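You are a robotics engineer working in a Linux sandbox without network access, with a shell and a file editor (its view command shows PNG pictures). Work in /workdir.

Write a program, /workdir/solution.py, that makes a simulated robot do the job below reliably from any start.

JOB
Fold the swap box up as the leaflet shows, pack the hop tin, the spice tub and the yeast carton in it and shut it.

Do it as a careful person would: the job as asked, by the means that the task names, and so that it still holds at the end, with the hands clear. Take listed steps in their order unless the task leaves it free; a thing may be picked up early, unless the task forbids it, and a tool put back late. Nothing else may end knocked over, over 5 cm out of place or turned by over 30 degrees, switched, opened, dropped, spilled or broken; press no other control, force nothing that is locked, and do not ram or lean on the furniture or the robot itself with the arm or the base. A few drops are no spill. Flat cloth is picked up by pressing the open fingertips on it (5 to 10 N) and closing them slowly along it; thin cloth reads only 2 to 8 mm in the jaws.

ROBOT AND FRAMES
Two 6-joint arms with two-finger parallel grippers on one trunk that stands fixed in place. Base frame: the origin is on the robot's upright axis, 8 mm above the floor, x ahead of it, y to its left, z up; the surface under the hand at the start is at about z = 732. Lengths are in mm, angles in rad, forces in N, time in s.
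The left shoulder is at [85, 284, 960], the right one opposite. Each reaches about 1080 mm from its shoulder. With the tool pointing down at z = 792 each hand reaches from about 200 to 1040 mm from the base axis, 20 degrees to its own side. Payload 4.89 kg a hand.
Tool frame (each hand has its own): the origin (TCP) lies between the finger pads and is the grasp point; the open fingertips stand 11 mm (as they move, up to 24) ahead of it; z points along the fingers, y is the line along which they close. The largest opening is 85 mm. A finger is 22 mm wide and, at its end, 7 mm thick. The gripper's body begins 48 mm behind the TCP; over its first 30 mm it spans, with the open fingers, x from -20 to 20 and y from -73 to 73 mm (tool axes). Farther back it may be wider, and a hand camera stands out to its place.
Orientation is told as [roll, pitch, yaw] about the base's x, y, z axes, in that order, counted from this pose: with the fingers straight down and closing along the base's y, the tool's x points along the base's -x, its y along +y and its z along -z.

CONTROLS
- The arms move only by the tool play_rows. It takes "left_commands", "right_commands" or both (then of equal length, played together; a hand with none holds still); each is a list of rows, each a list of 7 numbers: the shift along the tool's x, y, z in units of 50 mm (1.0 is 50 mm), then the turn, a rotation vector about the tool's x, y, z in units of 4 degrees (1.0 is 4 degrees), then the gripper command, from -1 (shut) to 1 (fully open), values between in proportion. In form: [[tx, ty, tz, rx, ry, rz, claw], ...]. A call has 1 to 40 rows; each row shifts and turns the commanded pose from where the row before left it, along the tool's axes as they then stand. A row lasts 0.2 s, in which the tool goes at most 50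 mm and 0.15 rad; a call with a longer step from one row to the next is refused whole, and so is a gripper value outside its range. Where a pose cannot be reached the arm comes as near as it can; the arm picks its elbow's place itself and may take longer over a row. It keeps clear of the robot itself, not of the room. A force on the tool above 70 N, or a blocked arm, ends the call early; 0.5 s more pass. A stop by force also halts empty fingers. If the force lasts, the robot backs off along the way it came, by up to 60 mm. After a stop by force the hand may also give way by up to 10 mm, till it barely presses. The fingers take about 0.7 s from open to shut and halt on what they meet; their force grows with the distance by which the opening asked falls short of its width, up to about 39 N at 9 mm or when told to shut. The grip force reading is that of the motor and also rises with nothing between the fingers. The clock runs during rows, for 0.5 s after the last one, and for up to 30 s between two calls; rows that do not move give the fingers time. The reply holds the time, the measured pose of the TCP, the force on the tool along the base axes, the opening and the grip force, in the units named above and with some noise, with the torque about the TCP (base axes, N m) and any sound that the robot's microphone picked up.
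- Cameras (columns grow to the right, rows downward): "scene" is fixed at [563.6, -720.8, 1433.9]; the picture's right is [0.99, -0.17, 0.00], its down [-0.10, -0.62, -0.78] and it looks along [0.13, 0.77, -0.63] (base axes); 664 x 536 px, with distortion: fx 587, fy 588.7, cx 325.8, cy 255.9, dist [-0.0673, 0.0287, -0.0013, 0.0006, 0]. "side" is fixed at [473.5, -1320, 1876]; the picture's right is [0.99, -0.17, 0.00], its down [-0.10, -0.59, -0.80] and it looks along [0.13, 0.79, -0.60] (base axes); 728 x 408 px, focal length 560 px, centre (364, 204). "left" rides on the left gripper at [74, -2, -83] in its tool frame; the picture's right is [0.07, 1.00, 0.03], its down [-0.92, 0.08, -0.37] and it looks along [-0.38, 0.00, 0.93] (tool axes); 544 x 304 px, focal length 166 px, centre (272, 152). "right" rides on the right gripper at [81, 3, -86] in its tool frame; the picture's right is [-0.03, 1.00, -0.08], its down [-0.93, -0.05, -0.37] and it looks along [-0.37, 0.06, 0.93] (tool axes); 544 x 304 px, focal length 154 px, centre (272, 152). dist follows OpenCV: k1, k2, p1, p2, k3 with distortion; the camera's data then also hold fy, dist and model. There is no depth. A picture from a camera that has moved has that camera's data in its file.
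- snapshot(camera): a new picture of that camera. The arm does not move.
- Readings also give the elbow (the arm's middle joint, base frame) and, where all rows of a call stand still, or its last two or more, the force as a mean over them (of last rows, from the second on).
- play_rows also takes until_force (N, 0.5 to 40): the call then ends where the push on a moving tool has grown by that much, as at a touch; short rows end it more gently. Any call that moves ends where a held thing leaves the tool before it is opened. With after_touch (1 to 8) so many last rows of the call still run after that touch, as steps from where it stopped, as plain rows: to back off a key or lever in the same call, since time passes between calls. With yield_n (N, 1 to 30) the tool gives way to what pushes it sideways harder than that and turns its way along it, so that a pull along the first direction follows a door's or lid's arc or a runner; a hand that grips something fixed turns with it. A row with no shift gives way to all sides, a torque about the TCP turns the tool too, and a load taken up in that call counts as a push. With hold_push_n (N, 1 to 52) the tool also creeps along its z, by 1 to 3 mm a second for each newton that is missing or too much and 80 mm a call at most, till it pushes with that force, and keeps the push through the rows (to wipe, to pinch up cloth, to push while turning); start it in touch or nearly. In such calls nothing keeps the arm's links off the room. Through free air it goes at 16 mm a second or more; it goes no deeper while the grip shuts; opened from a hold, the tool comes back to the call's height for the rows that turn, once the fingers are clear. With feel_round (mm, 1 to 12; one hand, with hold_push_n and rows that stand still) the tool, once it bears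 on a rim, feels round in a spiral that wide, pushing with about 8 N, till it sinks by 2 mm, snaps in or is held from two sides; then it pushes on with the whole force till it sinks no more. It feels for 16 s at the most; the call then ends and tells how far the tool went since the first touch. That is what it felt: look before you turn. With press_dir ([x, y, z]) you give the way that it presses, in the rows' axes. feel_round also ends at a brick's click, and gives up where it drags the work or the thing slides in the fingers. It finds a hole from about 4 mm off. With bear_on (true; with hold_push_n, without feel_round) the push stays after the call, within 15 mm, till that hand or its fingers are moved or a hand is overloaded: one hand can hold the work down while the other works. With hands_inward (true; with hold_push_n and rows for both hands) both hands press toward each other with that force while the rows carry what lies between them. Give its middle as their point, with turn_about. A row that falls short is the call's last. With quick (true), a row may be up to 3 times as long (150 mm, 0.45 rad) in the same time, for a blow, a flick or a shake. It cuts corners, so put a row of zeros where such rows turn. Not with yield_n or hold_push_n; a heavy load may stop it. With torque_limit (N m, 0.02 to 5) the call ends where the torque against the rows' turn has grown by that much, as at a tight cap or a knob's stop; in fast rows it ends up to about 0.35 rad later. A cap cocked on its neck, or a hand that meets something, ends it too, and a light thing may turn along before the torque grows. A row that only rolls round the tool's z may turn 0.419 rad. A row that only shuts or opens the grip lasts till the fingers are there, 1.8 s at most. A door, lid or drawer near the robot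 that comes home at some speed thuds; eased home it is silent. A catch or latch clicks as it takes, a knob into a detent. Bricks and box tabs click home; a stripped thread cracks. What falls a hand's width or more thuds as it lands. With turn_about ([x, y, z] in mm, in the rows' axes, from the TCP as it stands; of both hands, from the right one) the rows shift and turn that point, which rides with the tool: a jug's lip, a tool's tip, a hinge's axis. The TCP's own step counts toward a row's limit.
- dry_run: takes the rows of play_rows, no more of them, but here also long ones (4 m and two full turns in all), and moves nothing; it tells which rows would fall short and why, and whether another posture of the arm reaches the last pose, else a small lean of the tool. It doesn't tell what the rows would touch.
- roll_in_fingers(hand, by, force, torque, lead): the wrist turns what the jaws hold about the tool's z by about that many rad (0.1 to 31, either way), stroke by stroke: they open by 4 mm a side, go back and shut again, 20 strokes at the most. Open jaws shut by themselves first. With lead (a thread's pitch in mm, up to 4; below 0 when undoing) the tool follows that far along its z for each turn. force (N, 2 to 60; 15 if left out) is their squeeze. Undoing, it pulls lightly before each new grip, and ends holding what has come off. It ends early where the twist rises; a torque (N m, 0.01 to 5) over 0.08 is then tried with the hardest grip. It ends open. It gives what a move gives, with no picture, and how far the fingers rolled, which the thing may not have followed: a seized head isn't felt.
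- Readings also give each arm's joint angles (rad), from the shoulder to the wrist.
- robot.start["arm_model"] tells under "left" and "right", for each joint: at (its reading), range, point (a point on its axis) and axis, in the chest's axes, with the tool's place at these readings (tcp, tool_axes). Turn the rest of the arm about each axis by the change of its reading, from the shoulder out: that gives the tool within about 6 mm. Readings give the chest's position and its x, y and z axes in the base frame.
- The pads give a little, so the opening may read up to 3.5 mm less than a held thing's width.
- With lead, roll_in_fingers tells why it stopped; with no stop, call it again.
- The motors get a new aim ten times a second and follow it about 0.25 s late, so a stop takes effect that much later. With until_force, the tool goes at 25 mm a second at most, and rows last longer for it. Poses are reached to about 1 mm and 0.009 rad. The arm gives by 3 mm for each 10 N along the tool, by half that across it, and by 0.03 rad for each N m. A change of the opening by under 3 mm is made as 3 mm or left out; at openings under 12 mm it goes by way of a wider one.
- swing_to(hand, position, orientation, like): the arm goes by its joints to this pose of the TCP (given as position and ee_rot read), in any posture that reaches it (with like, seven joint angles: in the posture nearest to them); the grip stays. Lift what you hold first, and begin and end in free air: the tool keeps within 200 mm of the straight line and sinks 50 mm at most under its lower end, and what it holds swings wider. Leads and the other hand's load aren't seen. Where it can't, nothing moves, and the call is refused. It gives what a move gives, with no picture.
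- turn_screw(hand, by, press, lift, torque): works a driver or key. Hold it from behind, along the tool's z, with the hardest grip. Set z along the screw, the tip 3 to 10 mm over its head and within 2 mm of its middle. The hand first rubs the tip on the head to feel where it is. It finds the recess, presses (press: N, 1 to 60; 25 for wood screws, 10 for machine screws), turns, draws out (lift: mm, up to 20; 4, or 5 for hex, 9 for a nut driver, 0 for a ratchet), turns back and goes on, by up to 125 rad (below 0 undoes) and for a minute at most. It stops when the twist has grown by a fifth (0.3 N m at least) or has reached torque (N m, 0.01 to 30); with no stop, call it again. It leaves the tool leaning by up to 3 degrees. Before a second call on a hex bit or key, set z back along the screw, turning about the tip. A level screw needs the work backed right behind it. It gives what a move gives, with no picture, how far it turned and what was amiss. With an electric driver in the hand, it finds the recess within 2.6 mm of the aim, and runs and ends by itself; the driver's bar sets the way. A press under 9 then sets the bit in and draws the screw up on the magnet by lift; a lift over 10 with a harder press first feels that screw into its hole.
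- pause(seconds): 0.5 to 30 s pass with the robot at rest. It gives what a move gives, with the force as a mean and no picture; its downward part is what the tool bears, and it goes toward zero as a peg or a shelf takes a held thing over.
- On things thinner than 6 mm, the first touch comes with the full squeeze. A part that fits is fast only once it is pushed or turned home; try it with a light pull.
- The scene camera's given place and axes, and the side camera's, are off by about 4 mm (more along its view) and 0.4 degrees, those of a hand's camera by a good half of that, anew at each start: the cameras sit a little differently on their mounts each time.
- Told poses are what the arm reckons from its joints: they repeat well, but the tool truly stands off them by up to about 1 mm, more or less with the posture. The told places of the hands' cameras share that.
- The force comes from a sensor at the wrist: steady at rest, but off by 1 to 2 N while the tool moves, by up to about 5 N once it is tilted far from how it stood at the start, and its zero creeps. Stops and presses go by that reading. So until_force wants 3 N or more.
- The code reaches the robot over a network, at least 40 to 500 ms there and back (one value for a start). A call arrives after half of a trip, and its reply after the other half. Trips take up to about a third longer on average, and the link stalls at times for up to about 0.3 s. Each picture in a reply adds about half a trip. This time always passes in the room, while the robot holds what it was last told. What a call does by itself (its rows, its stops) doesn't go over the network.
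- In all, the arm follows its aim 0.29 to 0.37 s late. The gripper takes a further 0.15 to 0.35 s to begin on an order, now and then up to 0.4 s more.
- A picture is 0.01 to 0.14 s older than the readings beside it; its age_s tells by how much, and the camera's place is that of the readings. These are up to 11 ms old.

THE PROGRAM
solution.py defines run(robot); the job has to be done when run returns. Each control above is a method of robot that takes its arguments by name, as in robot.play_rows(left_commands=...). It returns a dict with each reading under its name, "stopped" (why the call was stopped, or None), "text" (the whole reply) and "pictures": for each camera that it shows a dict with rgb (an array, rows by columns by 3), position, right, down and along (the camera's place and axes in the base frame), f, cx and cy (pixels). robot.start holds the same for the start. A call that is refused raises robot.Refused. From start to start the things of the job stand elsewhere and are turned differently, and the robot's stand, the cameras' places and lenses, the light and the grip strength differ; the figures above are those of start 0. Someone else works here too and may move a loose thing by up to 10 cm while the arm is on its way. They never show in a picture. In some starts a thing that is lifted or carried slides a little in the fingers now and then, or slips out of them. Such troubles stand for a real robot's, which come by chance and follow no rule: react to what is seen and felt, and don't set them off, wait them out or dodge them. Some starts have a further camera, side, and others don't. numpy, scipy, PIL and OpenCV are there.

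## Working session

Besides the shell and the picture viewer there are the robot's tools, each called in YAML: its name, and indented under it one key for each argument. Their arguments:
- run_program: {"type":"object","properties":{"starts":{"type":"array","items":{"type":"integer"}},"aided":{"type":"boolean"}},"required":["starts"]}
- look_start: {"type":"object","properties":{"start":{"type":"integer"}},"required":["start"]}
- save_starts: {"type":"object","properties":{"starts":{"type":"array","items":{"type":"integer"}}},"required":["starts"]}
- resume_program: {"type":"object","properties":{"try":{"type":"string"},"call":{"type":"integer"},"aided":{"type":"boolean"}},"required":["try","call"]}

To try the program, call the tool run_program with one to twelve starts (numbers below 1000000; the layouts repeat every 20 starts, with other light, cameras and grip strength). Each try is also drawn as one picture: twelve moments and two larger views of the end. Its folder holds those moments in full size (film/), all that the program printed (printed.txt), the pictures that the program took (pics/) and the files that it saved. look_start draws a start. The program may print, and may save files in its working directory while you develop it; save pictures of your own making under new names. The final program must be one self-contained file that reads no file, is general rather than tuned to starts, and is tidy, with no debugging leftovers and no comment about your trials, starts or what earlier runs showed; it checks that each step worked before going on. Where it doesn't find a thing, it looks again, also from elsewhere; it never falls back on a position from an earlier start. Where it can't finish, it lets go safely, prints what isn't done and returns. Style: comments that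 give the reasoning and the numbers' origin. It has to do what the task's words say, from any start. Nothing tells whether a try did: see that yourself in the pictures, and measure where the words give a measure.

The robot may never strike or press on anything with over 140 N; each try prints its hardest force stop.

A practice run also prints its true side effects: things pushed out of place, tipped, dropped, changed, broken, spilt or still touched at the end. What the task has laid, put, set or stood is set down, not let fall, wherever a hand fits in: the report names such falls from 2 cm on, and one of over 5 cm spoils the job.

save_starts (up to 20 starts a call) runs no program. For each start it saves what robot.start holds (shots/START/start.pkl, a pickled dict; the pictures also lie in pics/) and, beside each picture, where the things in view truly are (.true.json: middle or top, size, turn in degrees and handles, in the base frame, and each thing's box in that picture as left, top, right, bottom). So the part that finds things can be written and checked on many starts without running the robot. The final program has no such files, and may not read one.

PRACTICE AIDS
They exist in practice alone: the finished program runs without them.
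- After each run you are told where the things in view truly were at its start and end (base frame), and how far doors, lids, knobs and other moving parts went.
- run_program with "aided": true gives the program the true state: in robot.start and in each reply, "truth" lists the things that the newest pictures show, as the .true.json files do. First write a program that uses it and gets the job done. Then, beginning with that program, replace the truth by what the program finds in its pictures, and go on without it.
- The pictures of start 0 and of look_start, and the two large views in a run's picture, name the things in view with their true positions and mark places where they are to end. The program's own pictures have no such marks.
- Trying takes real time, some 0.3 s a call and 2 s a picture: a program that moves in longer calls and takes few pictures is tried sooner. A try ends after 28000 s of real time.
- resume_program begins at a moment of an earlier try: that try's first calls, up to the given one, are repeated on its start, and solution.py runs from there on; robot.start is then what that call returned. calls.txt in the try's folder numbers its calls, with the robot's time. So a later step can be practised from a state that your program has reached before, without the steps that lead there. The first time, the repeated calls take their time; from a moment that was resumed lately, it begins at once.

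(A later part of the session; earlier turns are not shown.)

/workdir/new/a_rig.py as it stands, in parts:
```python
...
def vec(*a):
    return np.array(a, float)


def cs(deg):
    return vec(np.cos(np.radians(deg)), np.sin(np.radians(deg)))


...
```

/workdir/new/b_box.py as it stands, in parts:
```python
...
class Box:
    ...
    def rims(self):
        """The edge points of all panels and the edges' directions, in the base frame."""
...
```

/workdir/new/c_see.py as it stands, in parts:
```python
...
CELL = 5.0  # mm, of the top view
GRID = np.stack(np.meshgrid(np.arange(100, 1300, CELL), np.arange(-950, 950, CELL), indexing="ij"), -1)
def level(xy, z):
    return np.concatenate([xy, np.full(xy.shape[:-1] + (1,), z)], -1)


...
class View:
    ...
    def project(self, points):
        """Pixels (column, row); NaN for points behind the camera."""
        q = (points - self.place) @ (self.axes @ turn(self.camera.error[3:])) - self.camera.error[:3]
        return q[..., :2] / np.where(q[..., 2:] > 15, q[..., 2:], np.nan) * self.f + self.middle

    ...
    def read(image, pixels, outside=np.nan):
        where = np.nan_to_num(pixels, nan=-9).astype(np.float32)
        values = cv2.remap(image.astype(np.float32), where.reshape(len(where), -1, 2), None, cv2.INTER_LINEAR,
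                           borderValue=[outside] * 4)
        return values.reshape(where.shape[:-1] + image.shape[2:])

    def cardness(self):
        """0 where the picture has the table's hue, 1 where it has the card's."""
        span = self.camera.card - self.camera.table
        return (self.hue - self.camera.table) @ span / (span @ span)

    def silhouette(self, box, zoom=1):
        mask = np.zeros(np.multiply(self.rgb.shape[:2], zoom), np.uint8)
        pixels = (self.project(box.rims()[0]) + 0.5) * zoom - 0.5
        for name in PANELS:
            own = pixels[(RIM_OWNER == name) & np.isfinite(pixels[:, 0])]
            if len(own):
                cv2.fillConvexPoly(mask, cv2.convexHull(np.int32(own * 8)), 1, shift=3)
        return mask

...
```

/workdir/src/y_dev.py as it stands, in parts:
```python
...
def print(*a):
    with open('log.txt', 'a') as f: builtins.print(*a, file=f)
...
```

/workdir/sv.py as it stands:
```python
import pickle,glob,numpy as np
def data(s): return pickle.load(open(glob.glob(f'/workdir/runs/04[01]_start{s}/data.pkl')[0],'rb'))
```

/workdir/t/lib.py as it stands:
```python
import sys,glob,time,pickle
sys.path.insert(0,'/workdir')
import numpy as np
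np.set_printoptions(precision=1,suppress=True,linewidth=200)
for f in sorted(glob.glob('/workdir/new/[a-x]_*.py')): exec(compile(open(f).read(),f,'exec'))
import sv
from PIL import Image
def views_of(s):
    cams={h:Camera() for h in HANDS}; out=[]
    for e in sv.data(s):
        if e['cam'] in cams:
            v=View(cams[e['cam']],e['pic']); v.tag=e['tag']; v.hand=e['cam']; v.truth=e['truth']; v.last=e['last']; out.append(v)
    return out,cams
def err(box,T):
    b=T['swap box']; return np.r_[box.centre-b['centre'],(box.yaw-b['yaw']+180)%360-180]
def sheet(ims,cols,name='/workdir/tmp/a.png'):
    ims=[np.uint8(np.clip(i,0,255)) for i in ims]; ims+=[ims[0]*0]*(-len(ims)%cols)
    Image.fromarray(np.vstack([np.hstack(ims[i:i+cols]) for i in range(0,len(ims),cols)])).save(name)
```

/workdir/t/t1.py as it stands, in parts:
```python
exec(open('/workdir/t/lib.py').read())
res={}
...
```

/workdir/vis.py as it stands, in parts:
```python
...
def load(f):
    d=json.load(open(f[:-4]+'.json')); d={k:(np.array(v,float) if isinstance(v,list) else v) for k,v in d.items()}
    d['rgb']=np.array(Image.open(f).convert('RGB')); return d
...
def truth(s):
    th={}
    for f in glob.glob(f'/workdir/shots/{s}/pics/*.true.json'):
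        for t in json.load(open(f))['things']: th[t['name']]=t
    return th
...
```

```bash
cd /workdir && cat >> t/lib.py <<'E'
def cal(s):
    V,cams=views_of(s); c,y,cs_=pickle.load(open('/workdir/t/cal.pkl','rb'))[s]
    for h,(e,t,k) in cs_.items(): cams[h].error,cams[h].table,cams[h].card=e,t,k
    return V,Box(c,y)
E
cat > t/t2.py <<'E'
exec(open('/workdir/t/lib.py').read())
np.set_printoptions(precision=2)
ims=[]
for s in (40,41,46,50,53,57):
    V,box=cal(s)
    for v in (V[0],V[11]):
        t=v.cardness(); d=v.hue-v.camera.table; sp=v.camera.card-v.camera.table; g=(d[...,1]*sp[0]-d[...,0]*sp[1])/(sp@sp)
        cm=lambda x: cv2.applyColorMap(np.uint8(np.clip(x,0,1)*255),cv2.COLORMAP_TURBO)[...,::-1]
        ims+=[cv2.resize(np.uint8(i.clip(0,255)),(320,179),interpolation=cv2.INTER_AREA) for i in (v.rgb,cm(t+.5),cm(g*2+.5))]
sheet(ims,6)
for s in range(40,60):
    V,box=cal(s); print(s,*[(v.camera.table,v.camera.card-v.camera.table) for v in V[:2]].__repr__().replace('array','').replace(', dtype=float32','').split('\n'))
E
python3 t/t2.py
```

```text
40 [(([-0.24, -0.09]), ([0.88, 0.61])), (([-0.26, -0.13]), ([0.74, 0.47]))]
41 [(([-0.17, -0.12]), ([0.8 , 0.51])), (([-0.18, -0.12]), ([0.83, 0.54]))]
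42 [(([-0.25, -0.13]), ([0.86, 0.57])), (([-0.19, -0.12]), ([1.  , 0.72]))]
43 [(([-0.21, -0.05]), ([0.73, 0.42])), (([-0.07,  0.04]), ([0.72, 0.46]))]
44 [(([-0.24, -0.08]), ([0.7, 0.4])), (([-0.23, -0.18]), ([0.77, 0.45]))]
45 [(([-0.05,  0.04]), ([0.79, 0.41])), (([-0.11, -0.08]), ([0.88, 0.5 ]))]
46 [(([-0.17, -0.09]), ([0.69, 0.42])), (([-0.25, -0.08]), ([0.67, 0.36]))]
47 [(([-0.3 , -0.13]), ([0.79, 0.46])), (([-0.25, -0.08]), ([0.76, 0.41]))]
48 [(([-0.26, -0.14]), ([0.74, 0.44])), (([-0.29, -0.18]), ([0.62, 0.36]))]
49 [(([-0.32, -0.12]), ([0.8 , 0.43])), (([-0.4 , -0.19]), ([0.77, 0.39]))]
50 [(([-0.11, -0.08]), ([0.7 , 0.37])), (([-0.12, -0.03]), ([0.69, 0.39]))]
51 [(([-0.19, -0.13]), ([0.89, 0.55])), (([-0.24, -0.14]), ([0.83, 0.52]))]
52 [(([-0.04, -0.02]), ([0.68, 0.4 ])), (([-0.16, -0.13]), ([0.69, 0.42]))]
53 [(([-0.1 ,  0.01]), ([0.81, 0.55])), (([-0.11, -0.09]), ([0.94, 0.64]))]
54 [(([-0.3 , -0.13]), ([0.72, 0.42])), (([-0.2, -0.1]), ([0.65, 0.39]))]
55 [(([-0.21,  0.01]), ([0.86, 0.49])), (([-0.19, -0.03]), ([0.84, 0.52]))]
56 [(([-0.31, -0.08]), ([0.84, 0.48])), (([-0.29, -0.14]), ([0.89, 0.55]))]
57 [(([-0.14, -0.03]), ([0.8 , 0.52])), (([-0.15, -0.09]), ([0.93, 0.6 ]))]
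58 [(([-0.21, -0.1 ]), ([0.78, 0.44])), (([-0.3 , -0.11]), ([0.8 , 0.44]))]
59 [(([-0.18, -0.12]), ([0.62, 0.32])), (([-0.21, -0.07]), ([0.65, 0.3 ]))]
```

View /workdir/tmp/a.png

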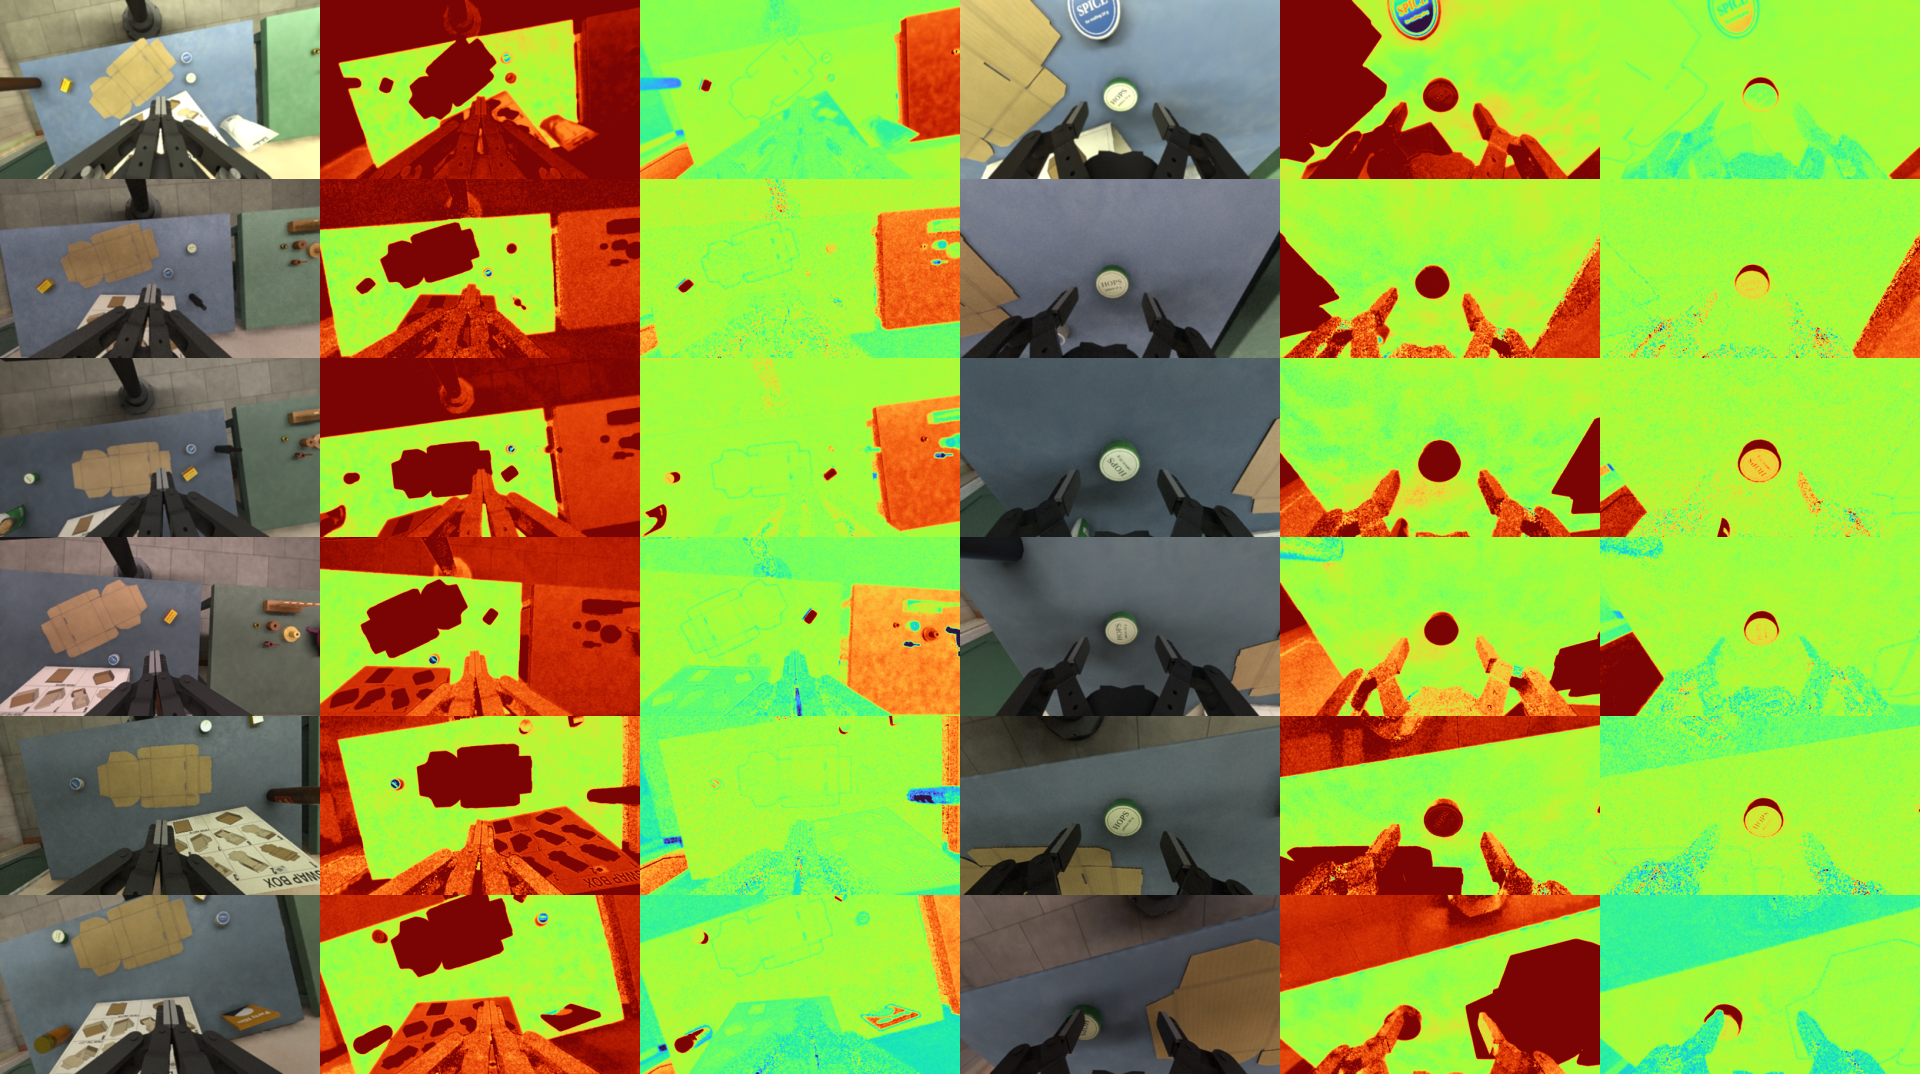

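```bash
cd /workdir && python3 - <<'E'
import re
p='new/c_see.py'; s=open(p).read()
s=s.replace('''    def silhouette(self''','''    def greenness(self):
        """The hue at right angles to that, on the same scale."""
        span = self.camera.card - self.camera.table
        return (self.hue - self.camera.table) @ (-span[1], span[0]) / (span @ span)

    def bare(self):
        """The pixels that show bare table: its hue, about its brightness, and no small islands."""
        like = np.float32((abs(self.cardness()) < 0.18) & (abs(self.greenness()) < 0.1))
        light = self.rgb.sum(-1)
        usual = cv2.blur(light * like, (61, 61)) / (cv2.blur(like, (61, 61)) + 1e-6)
        like = cv2.medianBlur(np.uint8((like > 0) & (light < 1.3 * usual) & (light > 0.45 * usual)), 3)
        labels, _ = ndimage.label(ndimage.binary_opening(like))
        return (labels > 0) & (np.bincount(labels.ravel())[labels] > 2500)

    def shows(self, item):
        """The pixels with the colour that only this item has: green and pale green, deep blue, yellow."""
        card, green = (cv2.medianBlur(np.float32(m), 3) for m in (self.cardness(), self.greenness()))
        return {"hop tin": (green > 0.06) & (card > 0.2) & (card < 1.0),
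                "spice tub": card < -0.22,
                "yeast carton": (green > 0.1) & (card > 1.25)}[item]

    def silhouette(self''')
open(p,'w').write(s)
E
cat > new/d_table.py <<'E'


ITEMS = ("hop tin", "spice tub", "yeast carton")
ITEM_HEIGHT = 22.0  # all three, give or take a tenth

# An item on the table: middle, direction of its long side (degrees; None for a round one), width.
Item = namedtuple("Item", "xy yaw width")


def disc(radius):
    n = int(radius / CELL)
    shape = np.float32(np.hypot(*np.mgrid[-n:n + 1, -n:n + 1]) * CELL <= radius)
    return shape / shape.sum()


def covered(box):
    """The cells of the top view that lie under the box."""
    mask = np.zeros(GRID.shape[:2], np.uint8)
    cells = (box.rims()[0][:, :2] - GRID[0, 0])[:, ::-1] / CELL
    for name in PANELS:
        cv2.fillConvexPoly(mask, cv2.convexHull(np.int32(cells[RIM_OWNER == name] * 8)), 1, shift=3)
    return mask > 0


def clearance(mask):
    """For each cell the distance to the mask in mm, below zero inside it."""
    return (ndimage.distance_transform_edt(~mask) - ndimage.distance_transform_edt(mask)) * CELL


def lookup(field, xy):
    cell = np.clip(np.rint((xy - GRID[0, 0]) / CELL).astype(int), 0, np.array(field.shape) - 1)
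    return field[cell[..., 0], cell[..., 1]]


def item_outline(x, z):
    """Corner points of a round item (x, y, width) or of the carton (x, y, width, length, yaw)."""
    if len(x) == 3:
        foot = cs(np.arange(0, 360, 10)).T * x[2] / 2
    else:
        foot = np.array([cs(x[4]) * x[3] * i + cs(x[4] + 90) * x[2] * j for i in (-0.5, 0.5) for j in (-0.5, 0.5)])
    return np.concatenate([level(x[:2] + foot, z + h) for h in (0, ITEM_HEIGHT)])


def fit_item(view, bare, name, xy, z):
    """Fit the item's shape to the patch that hides the table at xy. Returns it and the share of the rim that fits."""
    middle, rays = view.project(vec(*xy, z + ITEM_HEIGHT / 2)), cs(np.arange(0, 360, 5)).T
    steps = np.arange(0, 120, 0.5)
    free = view.read(bare, middle + rays[:, None] * steps[:, None], 0) > 0.5
    rim = (middle + rays * (steps[free.argmax(1)] - 1)[:, None])[free.any(1)]  # blur widens the patch by a pixel
    if len(rim) < 20:
        return None, 0.0
    size = vec(42.5, 67) if name == "yeast carton" else vec(50)

    def misses(x):
        hull = cv2.convexHull(np.float32(np.nan_to_num(view.project(item_outline(x, z)))))
        return np.array([cv2.pointPolygonTest(hull, (float(u), float(v)), True) for u, v in rim])

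    starts = [np.r_[xy, size, yaw] for yaw in (200, 245, 290, 335)] if len(size) == 2 else [np.r_[xy, size]]
    best = None
    for start in starts:
        fit = optimize.least_squares(lambda d: np.r_[misses(start + d - 10), (d - 10)[2:2 + len(size)] / 3],
                                     np.full(len(start), 10.0), loss="cauchy", f_scale=1.5, diff_step=0.01, max_nfev=30)
        if best is None or fit.cost < best[0]:
            best = fit.cost, start + fit.x - 10
    x = best[1]
    if (abs(x[2:2 + len(size)] / size - 1) > 0.22).any():
        return None, 0.0
    return Item(x[:2], x[4] if len(x) > 3 else None, x[2]), (abs(misses(x)) < 1.5).sum() / len(rays)


class Table:
    """The top view of the table, put together from views from above."""

    def __init__(self, views, box):
        self.z = box.centre[2] - HALF_CARD
        bare = [v.bare() for v in views]
        flat = [mask | (v.silhouette(box) > 0) & (abs(v.cardness() - 1) < 0.2) for v, mask in zip(views, bare)]

        def seen_through(masks, height):
            return np.any([v.read(m, v.project(level(GRID, self.z + height)), 0) > 0.5 for v, m in zip(views, masks)], 0)

        blank = ndimage.binary_dilation(covered(box))
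        labels, _ = ndimage.label(ndimage.binary_opening(seen_through(bare, 0), iterations=2) | ndimage.binary_dilation(blank, iterations=3))
        free = seen_through(bare, 0) & (labels == lookup(labels, box.centre[:2]))
        top = np.zeros(free.shape, np.uint8)
        cv2.fillConvexPoly(top, cv2.convexHull(np.int32(np.argwhere(free)[:, ::-1])), 1)
        self.edge = clearance(top == 0)
        # Where no line of sight to the table passes at half an item's height something stands; an item
        # has lines of sight passing above it.
        solid = (top > 0) & ~seen_through(flat, 12) & ~blank
        low = cv2.filter2D(np.float32(seen_through(flat, 60)), -1, disc(15)) > 0.9
        self.items = {}
        for name in ITEMS:
            colour = sum(v.read(v.shows(name), v.project(level(GRID, self.z + 16)), 0) for v in views)
            score = cv2.filter2D(colour * solid, -1, disc(25)) * low * (clearance(~solid) > 12)
            if score.max() > 0.1:
                self.items[name] = GRID[np.unravel_index(score.argmax(), score.shape)]
            self.__dict__.setdefault('score', {})[name] = score
        for xy in self.items.values():
            solid &= np.linalg.norm(GRID - xy, axis=-1) > 52
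        self.tall = clearance(ndimage.binary_opening(solid & (self.edge > 10), np.ones((3, 3))))

    def find(self, view, name, near, within=130.0):
        """The item in one view, no farther than `within` from `near`; None if it is not there."""
        bare = view.bare()
        colour = view.read(view.shows(name), view.project(level(GRID, self.z + 16)), 0)
        score = cv2.filter2D(colour, -1, disc(25)) + cv2.filter2D(colour, -1, disc(40))
        score *= (np.linalg.norm(GRID - near, axis=-1) < within) & (self.tall > 10) & (self.edge > 0)
        for _ in range(3):
            if score.max() < 0.05:
                break
            xy = GRID[np.unravel_index(score.argmax(), score.shape)]
            item, share = fit_item(view, bare, name, xy, self.z)
            self.share = share, score.max()
            if share > 0.5:
                return item
            score *= np.linalg.norm(GRID - xy, axis=-1) > 50
        return None
E
cat > t/t3.py <<'E'
exec(open('/workdir/t/lib.py').read())
ims=[]
for s in range(40,60):
    V,box=cal(s); T=V[0].truth|V[3].truth
    tb=Table([v for v in V if v.tag[0] in 'AB'],box); out=[]
    for n in ITEMS:
        c=np.array(T[n]['centre'][:2]); sc=tb.score[n]; far=np.linalg.norm(GRID-c,axis=-1)>45
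        out+=[np.round(tb.items[n]-c) if n in tb.items else None,'%.2f/%.2f'%(sc.max(),sc[far].max())]
    print(s,*out)
    im=np.zeros(GRID.shape[:2]+(3,)); im[tb.edge>0]=(60,80,120); im[covered(box)]=(200,160,100); im[tb.tall<0]=(255,0,0)
    for xy in tb.items.values(): im[np.linalg.norm(GRID-xy,axis=-1)<25]=(0,255,0)
    ims.append(im)
sheet(ims,4)
E
python3 t/t3.py
```

```text
40 [  2. -15.] 0.31/0.02 None 0.00/0.00 [-4.  5.] 3.51/0.00
41 [ 0. -7.] 1.56/0.00 None 0.00/0.00 [2. 0.] 1.82/0.00
42 [ -48. -197.] 0.72/0.72 [-1. -3.] 1.90/0.00 [  5. -12.] 1.83/1.07
43 [  9. -14.] 0.16/0.14 [ 2. -1.] 1.65/0.00 [-2. -3.] 2.76/0.00
44 [1. 6.] 2.56/0.00 [1. 2.] 0.29/0.00 [6. 4.] 1.62/0.00
45 [ 1. -4.] 1.27/0.00 [-1. -2.] 0.89/0.00 [ 3. -4.] 2.84/0.00
46 [-3.  7.] 1.86/0.01 [1. 6.] 1.23/0.00 [-1.  8.] 1.77/0.00
47 [-7. -9.] 1.54/0.07 [-1. -9.] 1.00/0.00 [ 8. -8.] 3.79/0.00
48 [-4. -5.] 0.68/0.02 [7. 9.] 0.41/0.00 [-10.  -5.] 2.32/0.00
49 [-2.  2.] 2.92/0.00 None 0.00/0.00 None 0.00/0.00
50 [-17.   3.] 0.29/0.04 [ 3. -1.] 2.17/0.00 [1. 5.] 2.64/0.00
51 [ 5. -8.] 0.88/0.00 [-2.  1.] 1.30/0.00 [7. 0.] 2.68/0.00
52 [-3.  2.] 3.92/0.38 [-5. -5.] 0.40/0.00 [19. -8.] 1.56/0.00
53 [ 0. 10.] 0.18/0.00 [ 2. -1.] 2.08/0.00 None 0.00/0.00
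54 [-1.  5.] 1.20/0.09 [0. 0.] 0.72/0.00 [6. 1.] 1.59/0.00
55 [-5. -6.] 0.31/0.07 [-2. -5.] 1.45/0.00 [ 4. -4.] 1.85/0.00
56 [ 7. -5.] 0.39/0.08 [2. 3.] 1.50/0.00 [ 7. -9.] 3.27/0.00
57 [1. 1.] 0.47/0.04 [-5.  2.] 1.44/0.00 [ 11. -10.] 1.05/1.00
58 [-4. -4.] 2.29/0.26 [-3. -1.] 0.82/0.00 [-4.  1.] 1.61/0.03
59 [7. 3.] 2.74/0.11 [4. 0.] 1.82/0.00 [-4.  5.] 2.63/0.00
```

View /workdir/tmp/a.png

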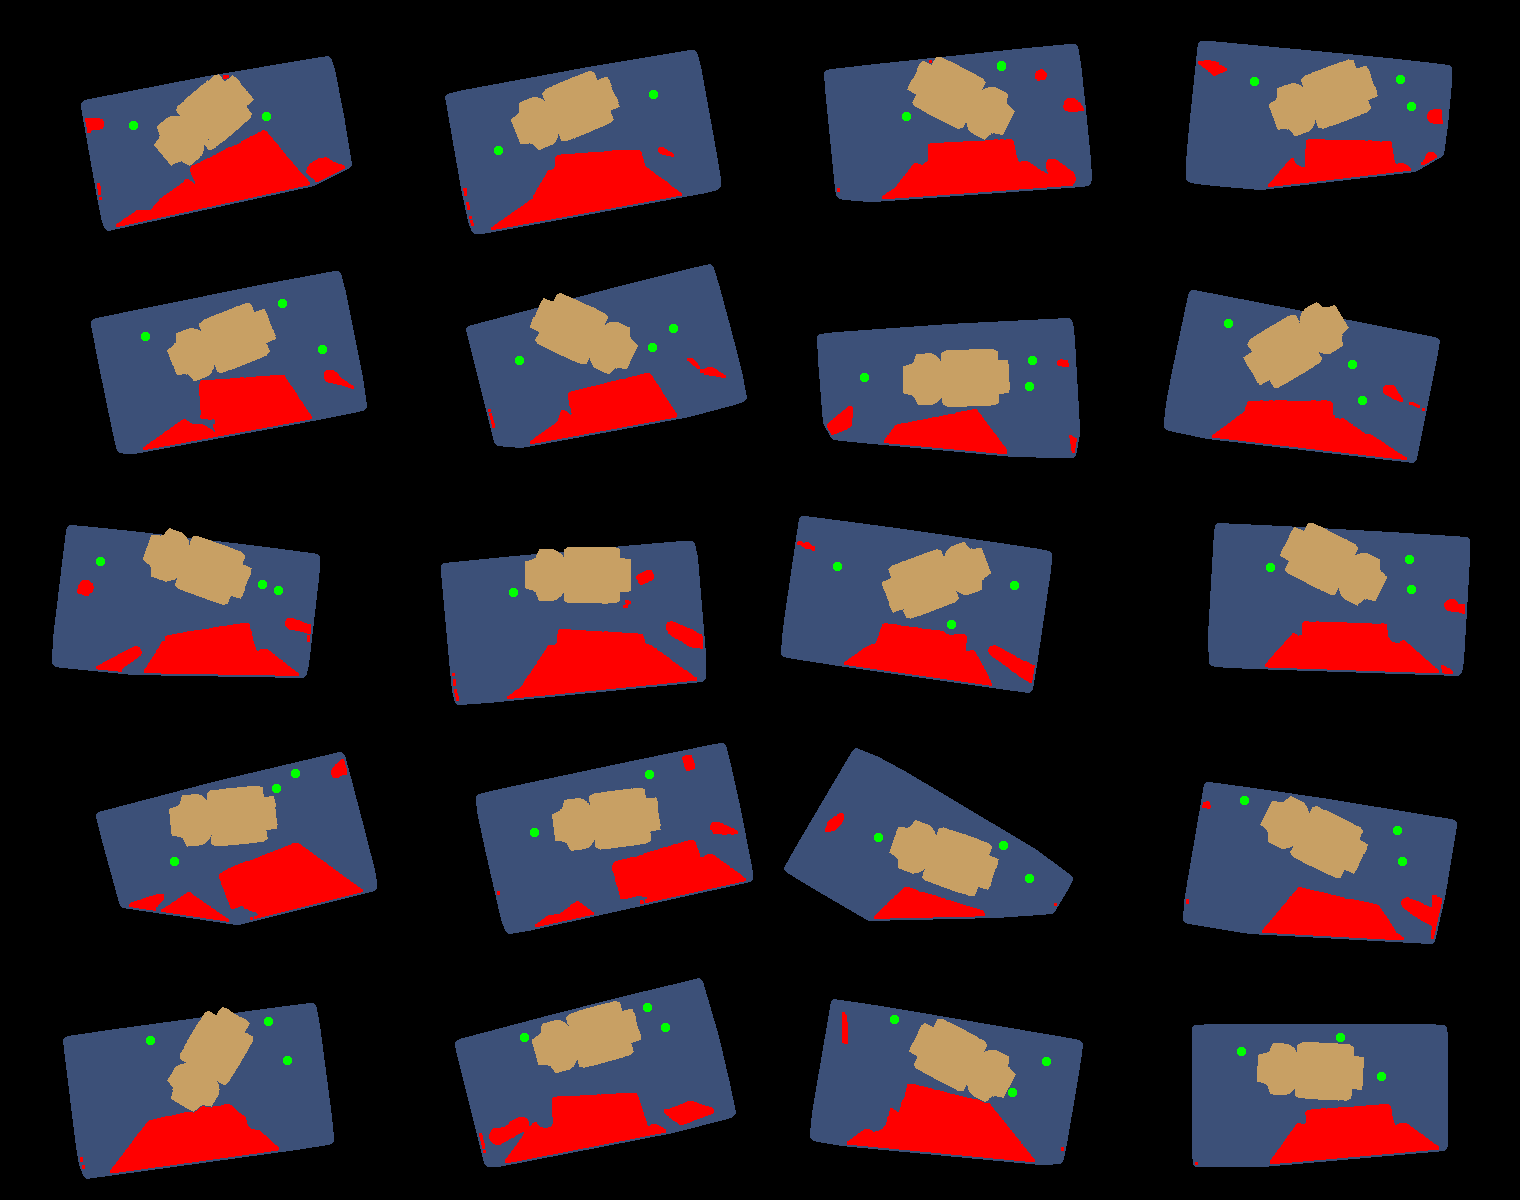

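```bash
cd /workdir && cat > t/t4.py <<'E'
exec(open('/workdir/t/lib.py').read())
ims=[]
for s,n in [(40,1),(41,1),(49,1),(44,1),(52,1),(54,1),(40,0),(43,0),(53,0),(50,0),(57,2),(53,2)]:
    V,box=cal(s); T=V[0].truth|V[3].truth; n=ITEMS[n]
    for v in V[:4]:
        p=v.project(vec(*T[n]['centre'])); g=np.stack(np.meshgrid(np.arange(-22,22,.4),np.arange(-22,22,.4)),-1)+p
        m=np.stack([v.shows(n)*255,v.shows(n)*0,v.bare()*255],-1)
        ims+=[v.read(v.rgb,g,0),v.read(m,g,0)]
sheet(ims,16)
E
python3 t/t4.py
```

```text
(no output)
```

View /workdir/tmp/a.png

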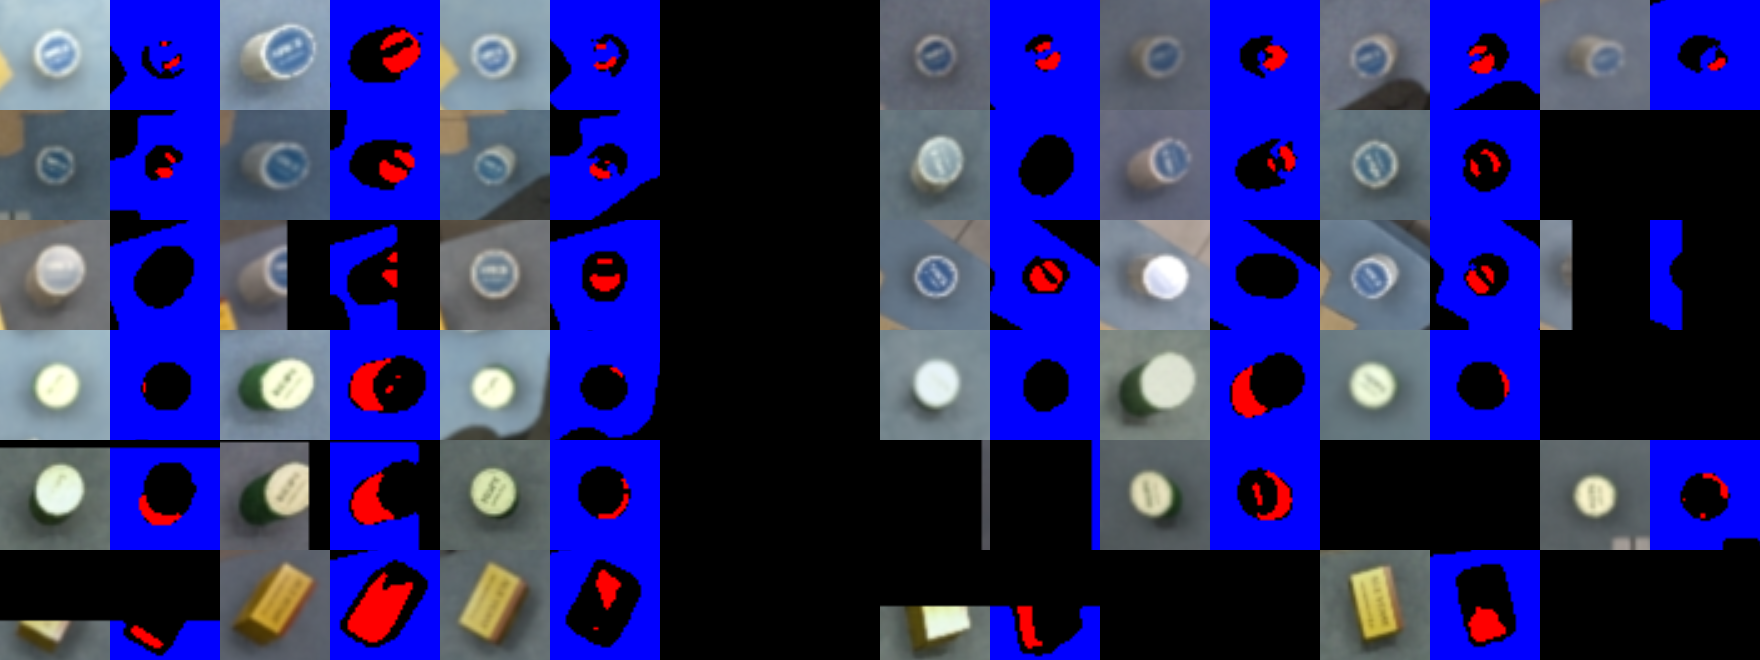

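```bash
cd /workdir && python3 - <<'E'
p='new/c_see.py'; s=open(p).read()
a=s.index('    def bare(self)'); b=s.index('    def silhouette(self')
s=s[:a]+'''    def bare(self):
        """The pixels that show bare table: its hue, smooth, of about its brightness, and no small islands."""
        like = np.float32((abs(self.cardness()) < 0.18) & (abs(self.greenness()) < 0.1))
        light = self.rgb.sum(-1)
        usual = cv2.blur(light * like, (61, 61)) / (cv2.blur(like, (61, 61)) + 1e-6)
        smooth = ndimage.morphological_gradient(light, (3, 3)) < 0.2 * usual
        like = cv2.medianBlur(np.uint8((like > 0) & smooth & (light < 1.25 * usual) & (light > 0.45 * usual)), 3)
        labels, _ = ndimage.label(ndimage.binary_opening(like, iterations=2))
        return (labels > 0) & (np.bincount(labels.ravel())[labels] > 2000)

    def shows(self, item):
        """The pixels with the colour that only this item has: green, deep blue or yellow."""
        card, green = (cv2.medianBlur(np.float32(m), 3) for m in (self.cardness(), self.greenness()))
        if item == "hop tin":
            return (green > 0.06) & (card > 0.2) & (ndimage.maximum_filter(card, 7) < 1.1)
        return card < -0.2 if item == "spice tub" else (green > 0.04) & (card > 1.15)

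'''+s[b:]
open(p,'w').write(s)
p='new/d_table.py'; s=open(p).read()
a=s.index('class Table')
s=s[:a]+'''class Table:
    """The top view of the table, put together from views from above."""

    def __init__(self, views, box):
        self.z = box.centre[2] - HALF_CARD
        bare = [v.bare() for v in views]

        def seen_through(height):
            return np.any([v.read(m, v.project(level(GRID, self.z + height)), 0) > 0.5 for v, m in zip(views, bare)], 0)

        blank = clearance(covered(box)) < 20
        labels, _ = ndimage.label(ndimage.binary_opening(seen_through(0), iterations=2) | blank)
        free = (labels == lookup(labels, box.centre[:2])) & ~blank
        top = np.zeros(free.shape, np.uint8)
        cv2.fillConvexPoly(top, cv2.convexHull(np.int32(np.argwhere(free)[:, ::-1])), 1)
        self.edge = clearance(top == 0)
        # Something stands where no line of sight to bare table passes close above the top.
        solid = (self.edge > 15) & ~seen_through(12) & ~blank
        self.items = {}
        for name in ITEMS:
            seen = [s for v in views for s in self.sightings(v, name, self.edge > 0)]
            groups = [[(other, weight) for other, weight in seen if np.linalg.norm(other.xy - item.xy) < 15] for item, _ in seen]
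            self.__dict__.setdefault('score', {})[name] = sorted({round(sum(w for _, w in g), 2) for g in groups})[::-1]
            if groups:
                self.items[name] = max(max(groups, key=lambda g: sum(w for _, w in g)), key=lambda s: s[1])[0]
                solid &= np.linalg.norm(GRID - self.items[name].xy, axis=-1) > 58
        self.tall = clearance(ndimage.binary_opening(solid, np.ones((3, 3))))

    def sightings(self, view, name, region):
        """What has the item's colour and shape within a region of the top view, each with how well it fits."""
        bare, seen = view.bare(), []
        colour = view.read(view.shows(name), view.project(level(GRID, self.z + 16)), 0) * region
        score = cv2.filter2D(colour, -1, disc(25))
        for _ in range(4):
            if score.max() > 0.04:
                xy = GRID[np.unravel_index(score.argmax(), score.shape)]
                seen.append(fit_item(view, bare, name, xy, self.z))
                score *= np.linalg.norm(GRID - xy, axis=-1) > 65
        return [(item, share) for item, share in seen if share > 0.5]
'''
open(p,'w').write(s)
E
cat > t/t3.py <<'E'
exec(open('/workdir/t/lib.py').read())
ims=[]; tabs={}
def e(it,t): return np.r_[it.xy-t['centre'][:2],it.width-t['size'][1],[] if it.yaw is None else (it.yaw-t['yaw']+90)%180-90].round().astype(int)
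for s in range(40,60):
    V,box=cal(s); T=V[0].truth|V[3].truth; t0=time.time()
    tb=Table([v for v in V if v.tag[0] in 'AB'],box); out=[]
    for n in ITEMS: out+=[e(tb.items[n],T[n]) if n in tb.items else None,[float(x) for x in tb.score[n]]]
    print(s,*out,'%.1f'%(time.time()-t0)); out=[]
    for v in V[10:]:
        n=v.tag[2:]; r=tb.sightings(v,n,np.linalg.norm(GRID-T[n]['centre'][:2],axis=-1)<140)
        out+=[' '.join('%s%.1f'%(e(i,v.truth[n]),w) for i,w in r)+'|']
    print('     ',*out)
    im=np.zeros(GRID.shape[:2]+(3,)); im[tb.edge>0]=(60,80,120); im[covered(box)]=(200,160,100); im[tb.tall<0]=(255,0,0)
    for it in tb.items.values(): im[np.linalg.norm(GRID-it.xy,axis=-1)<25]=(0,255,0)
    ims.append(im)
sheet(ims,4)
E
python3 t/t3.py
```

```text
40 [ 0 -2  0] [2.0] [ 0 -1  4] [2.93] [-1  1  1 -1] [3.86, 1.0] 0.8
      [ 1  0 -1]1.0| [ 0  0 -2]1.0| [1 0 1]1.0| [0 0 0]1.0| [-1 -1  1  0]1.0| [-1 -1  0 -1]1.0 [ 68   6   1 -49]1.0|
41 [ 1 -2  2] [3.79] [-1 -1  6] [3.53] [ 74 -67  -3  61] [2.0, 1.0] 0.9
      [ 0 -1  0]1.0| [ 0 -1 -1]1.0| [1 0 3]1.0| [1 0 1]1.0| [-1  0  2  0]1.0| [-2  0  0  0]1.0|
42 [ 0 -1  1] [2.0] [-1  0  5] [4.0] [0 1 4 0] [3.0, 0.56] 1.5
      [ 0  0 -1]1.0| [-1  0 -2]1.0| [0 0 2]1.0| [0 1 1]1.0| [-2  1  1  0]1.0| [-2  1 -1  0]1.0|
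43 [ 0 -3  3] [1.9, 1.0, 0.57] [0 1 5] [2.94] [ 2 -1  4 -2] [2.81, 1.0, 0.51] 1.1
      [ 1  0 -1]1.0| [ 0  0 -2]1.0| [0 0 2]1.0| [0 0 0]1.0| [-1  0  4 -1]1.0| [-1  0  2  0]1.0 [ 85 -60   1 -55]1.0|
44 [0 1 2] [3.82] [0 0 6] [1.96] [1 0 4 0] [2.58] 0.8
      [0 1 0]1.0| [ 0  1 -1]1.0| [2 1 3]1.0| [2 1 2]1.0| [1 1 3 0]1.0| [0 1 2 0]1.0|
45 [1 1 3] [3.0, 1.0] [1 0 7] [3.82] [ 1 -4  1  0] [2.93, 1.0] 1.2
      [1 1 0]1.0| [0 1 0]1.0| [ 1 -1  2]1.0| [2 1 1]1.0| [-1 -1  2  0]1.0| [-2  0  0  0]1.0|
46 [ 1 -2  4] [2.0] [1 1 7] [2.93] [ 0  1  5 -1] [2.0, 1.0] 0.9
      [1 1 1]1.0| [1 0 0]1.0 [ 115 -102   -3]1.0| [1 0 3]1.0| [0 0 1]1.0| [0 1 3 0]1.0 [ 73 -71  -2  -7]1.0| [0 1 1 0]1.0 [ 44 -90  -3 -64]1.0|
47 [0 0 2] [2.51] [-1  0  8] [1.99] [0 0 5 0] [3.99, 2.99, 1.99, 1.0] 1.3
      [1 0 1]1.0| [1 0 0]1.0| [0 0 2]1.0| [-1  0  0]0.8| [11 -5  3  0]0.6| |
48 [-1  1  3] [1.44, 1.0] [0 1 6] [2.72] [ 0  1  6 -1] [2.76, 1.0] 1.2
      [ 1 -1  1]1.0| [ 1 -1  1]1.0| [1 1 1]1.0| [1 1 0]0.9| [ 0 -1  1 -1]1.0| |
49 [0 0 2] [3.97] [-1 -1  8] [2.97] [-1  0  6  2] [1.78, 1.0] 1.0
      [ 0  0 -1]1.0| [-1 -1 -2]1.0| [2 0 3]1.0| [1 0 1]1.0| [0 1 1 0]1.0| [-1  1 -1  1]1.0|
50 [1 0 7] [1.85] [1 0 7] [3.21] [ 1  0  7 -1] [4.0, 1.0, 0.65] 1.0
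      [1 0 1]1.0| [0 0 0]1.0| [2 0 6]0.9| [2 0 5]0.9| [ 3 -3  4  0]1.0 [ 2 84 -1 62]1.0| [ 3 -4  3  0]0.9|
51 [-1  1  2] [2.96] [ 0 -1  6] [2.9] [0 2 1 0] [3.0] 0.7
      [0 1 0]1.0| [-2  1 -1]1.0| [-1  0  2]1.0| [-2  1  0]1.0| [1 1 2 1]1.0| [1 1 0 1]1.0|
52 [1 0 4] [3.0, 0.51] [-1 -1  5] [1.57] [23 70  2 33] [1.0] 0.9
      [1 0 0]1.0| [ 1  0 -1]1.0| [ 1 -1  3]1.0| [1 0 1]1.0| [1 0 1 0]1.0| [0 0 0 0]1.0|
53 [-1  0  2] [1.83, 1.0] [-2 -1  3] [3.86] [ 5  1  2 -1] [1.56] 0.7
      [0 0 0]1.0| [-1  0 -1]1.0| [-1  0  2]1.0| [-1  0  0]1.0| [-1  0  2  1]1.0| [-2  1  1  0]1.0 [87 55  2 50]1.0|
54 [ 0 -1  1] [3.67, 1.0] [1 0 5] [2.0] [1 1 2 1] [2.83] 0.7
      [ 1  0 -1]1.0| [ 1  0 -1]1.0| [0 0 1]1.0| [-1  0  0]1.0| [0 0 2 0]1.0| [0 0 1 0]1.0|
55 [0 2 2] [2.0, 0.53] [-1 -1  3] [2.99] [ 1 -2  6  3] [1.89, 1.0] 0.7
      [ 0  0 -1]1.0| [-1 -1 -1]1.0| [1 0 1]1.0| [0 4 0]0.8| [-1 -2  1  0]1.0| [-1 -1 -1  0]1.0|
56 [0 1 2] [2.82] [0 1 1] [2.56] [0 1 3 1] [4.0, 1.0] 1.1
      [0 0 0]1.0| [0 1 0]1.0| [0 1 1]1.0| [0 1 0]1.0| [-1  0  1  0]1.0| [-1  0  1  0]1.0|
57 [-1  0  4] [2.78] [-1  0  2] [2.74] [ 0 -3  0  2] [3.0] 1.5
      [0 0 0]1.0| [ 0  0 -1]0.8| [ 1 -1  2]1.0| [ 1 -1  1]1.0| [-1 -2  1  0]1.0| [-2 -1 -1  0]1.0|
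58 [-1 -1  3] [1.5] [-1  0  0] [1.89] [ 0  2  3 -1] [2.75, 1.0] 1.1
      [0 0 0]0.9| [-1  0 -1]1.0| [ 0 -1  0]1.0| [-1  0 -1]1.0| [-1  1  1 -1]1.0 [58 45 -3 57]1.0| [-2  0 -1 -1]1.0 [ 13  87  -3 -77]1.0|
59 [0 1 4] [3.12] [ 0 -1  6] [3.92] [1 0 2 0] [4.61, 1.0] 1.2
      [ 0 -1  0]0.8| [0 0 0]0.8| [ 0 -1  2]1.0| [ 0 -1  1]1.0| [ 0 -1  0  0]1.0 [ 81 -11  -1 -72]1.0| [ 0 -1 -1  0]1.0|
```

```bash
cd /workdir && python3 - <<'E'
p='new/d_table.py'; s=open(p).read()
s=s.replace("    if len(rim) < 20:\n","    if len(rim) < 20 or free[:, :4].any():\n")
s=s.replace("        score = cv2.filter2D(colour, -1, disc(25))\n","        hidden = view.read(bare, view.project(level(GRID, self.z + ITEM_HEIGHT / 2)), 0) < 0.5\n        score = cv2.filter2D(colour, -1, disc(30)) * (clearance(~hidden) > 14)\n").replace("score.max() > 0.04","score.max() > 0.03")
open(p,'w').write(s)
E
python3 t/t3.py | grep -A1 -E '^(41|43|46|47|48|50|52|53|58)'; cat > t/t4.py <<'E'
exec(open('/workdir/t/lib.py').read())
ims=[]
for s,n,ks in [(52,2,(0,1,2,3)),(47,2,(14,15)),(48,2,(14,15)),(41,2,(0,1,2,3)),(48,0,(0,1,2,3)),(50,1,(12,13)),(50,2,(14,15))]:
    V,box=cal(s); T=V[0].truth|V[3].truth; n=ITEMS[n]
    for k in ks:
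        v=V[k]; p=v.project(vec(*T[n]['centre'])); g=np.stack(np.meshgrid(np.arange(-22,22,.25),np.arange(-22,22,.25)),-1)*(1.3 if k<4 else 6)+p
        m=np.stack([v.shows(n)*255,v.shows(n)*0,v.bare()*255],-1)
        ims+=[v.read(v.rgb,g,0),v.read(m,g,0)]
sheet(ims,8)
E
python3 t/t4.py
```

```text
41 [ 1 -2  2] [3.76] [-1 -1  7] [3.6] [-1  3  0  1] [1.0] 0.9
      [ 0 -1  0]1.0| [ 0 -1 -1]1.0| [1 0 3]1.0| [1 0 1]1.0| [-1  0  2  0]1.0| [-2  0  0  0]1.0|
--
43 [ 0 -3  3] [1.92] [0 1 5] [2.94] [ 2 -1  4 -1] [2.78, 1.12] 1.2
      [ 1  0 -1]1.0| [ 0  0 -2]1.0| [0 0 2]1.0| [0 0 0]0.9| [ 0 -1  4 -1]1.0| [-1  0  2  0]1.0|
--
46 [ 1 -2  3] [2.0] [1 1 7] [2.88] [ 0  0  4 -1] [1.0] 0.9
      [1 1 1]1.0| [1 0 0]1.0| [1 0 3]1.0| [0 0 1]1.0| [0 1 3 0]1.0| [0 1 1 0]1.0|
47 [0 0 2] [2.0] [0 0 3] [2.0] [ 0  0  5 -1] [2.97] 1.0
      [1 0 1]1.0| [1 0 1]1.0| [0 0 2]1.0| [-1  0  0]0.7| [11 -5  3  0]0.6| |
48 [ 2 -4  1] [1.46] [0 1 7] [2.78] [0 0 3 0] [1.9] 1.4
      [ 1 -1  1]1.0| [ 1 -2  0]1.0| [1 1 1]1.0| [1 1 0]0.9| [0 0 1 0]1.0| |
--
50 [1 0 7] [1.88] [0 0 7] [3.26] [1 0 7 0] [3.0, 0.64] 0.9
      [1 0 1]1.0| [0 0 0]1.0| [2 1 7]0.9| [2 0 5]0.9| [ 3 -3  4  0]1.0| [ 2 -2  3  0]0.9|
--
52 [1 0 4] [3.88] [-1 -1  5] [1.57] None [] 1.0
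      [1 0 0]1.0| [ 1  0 -1]1.0| [ 1 -1  2]1.0| [1 0 1]1.0| [0 0 1 0]1.0| [0 0 0 0]1.0|
53 [-1  0  2] [1.83, 0.69] [-2 -1  3] [3.88] [ 5  1  3 -1] [1.49] 0.8
      [0 0 0]1.0| [-1  0 -1]1.0| [0 0 2]1.0| [-1  0  0]1.0| [-1  0  2  0]1.0| [-2  1  1  0]1.0|
--
58 [ 0 -1  2] [1.53] [-1  0  0] [1.83] [0 2 3 0] [1.86] 1.1
      [ 0  0 -1]0.9| [-1  0 -1]1.0| [ 0 -1  0]1.0| [-1  0 -1]1.0| [-1  1  1  0]1.0| [-2  0 -1 -1]1.0|
```

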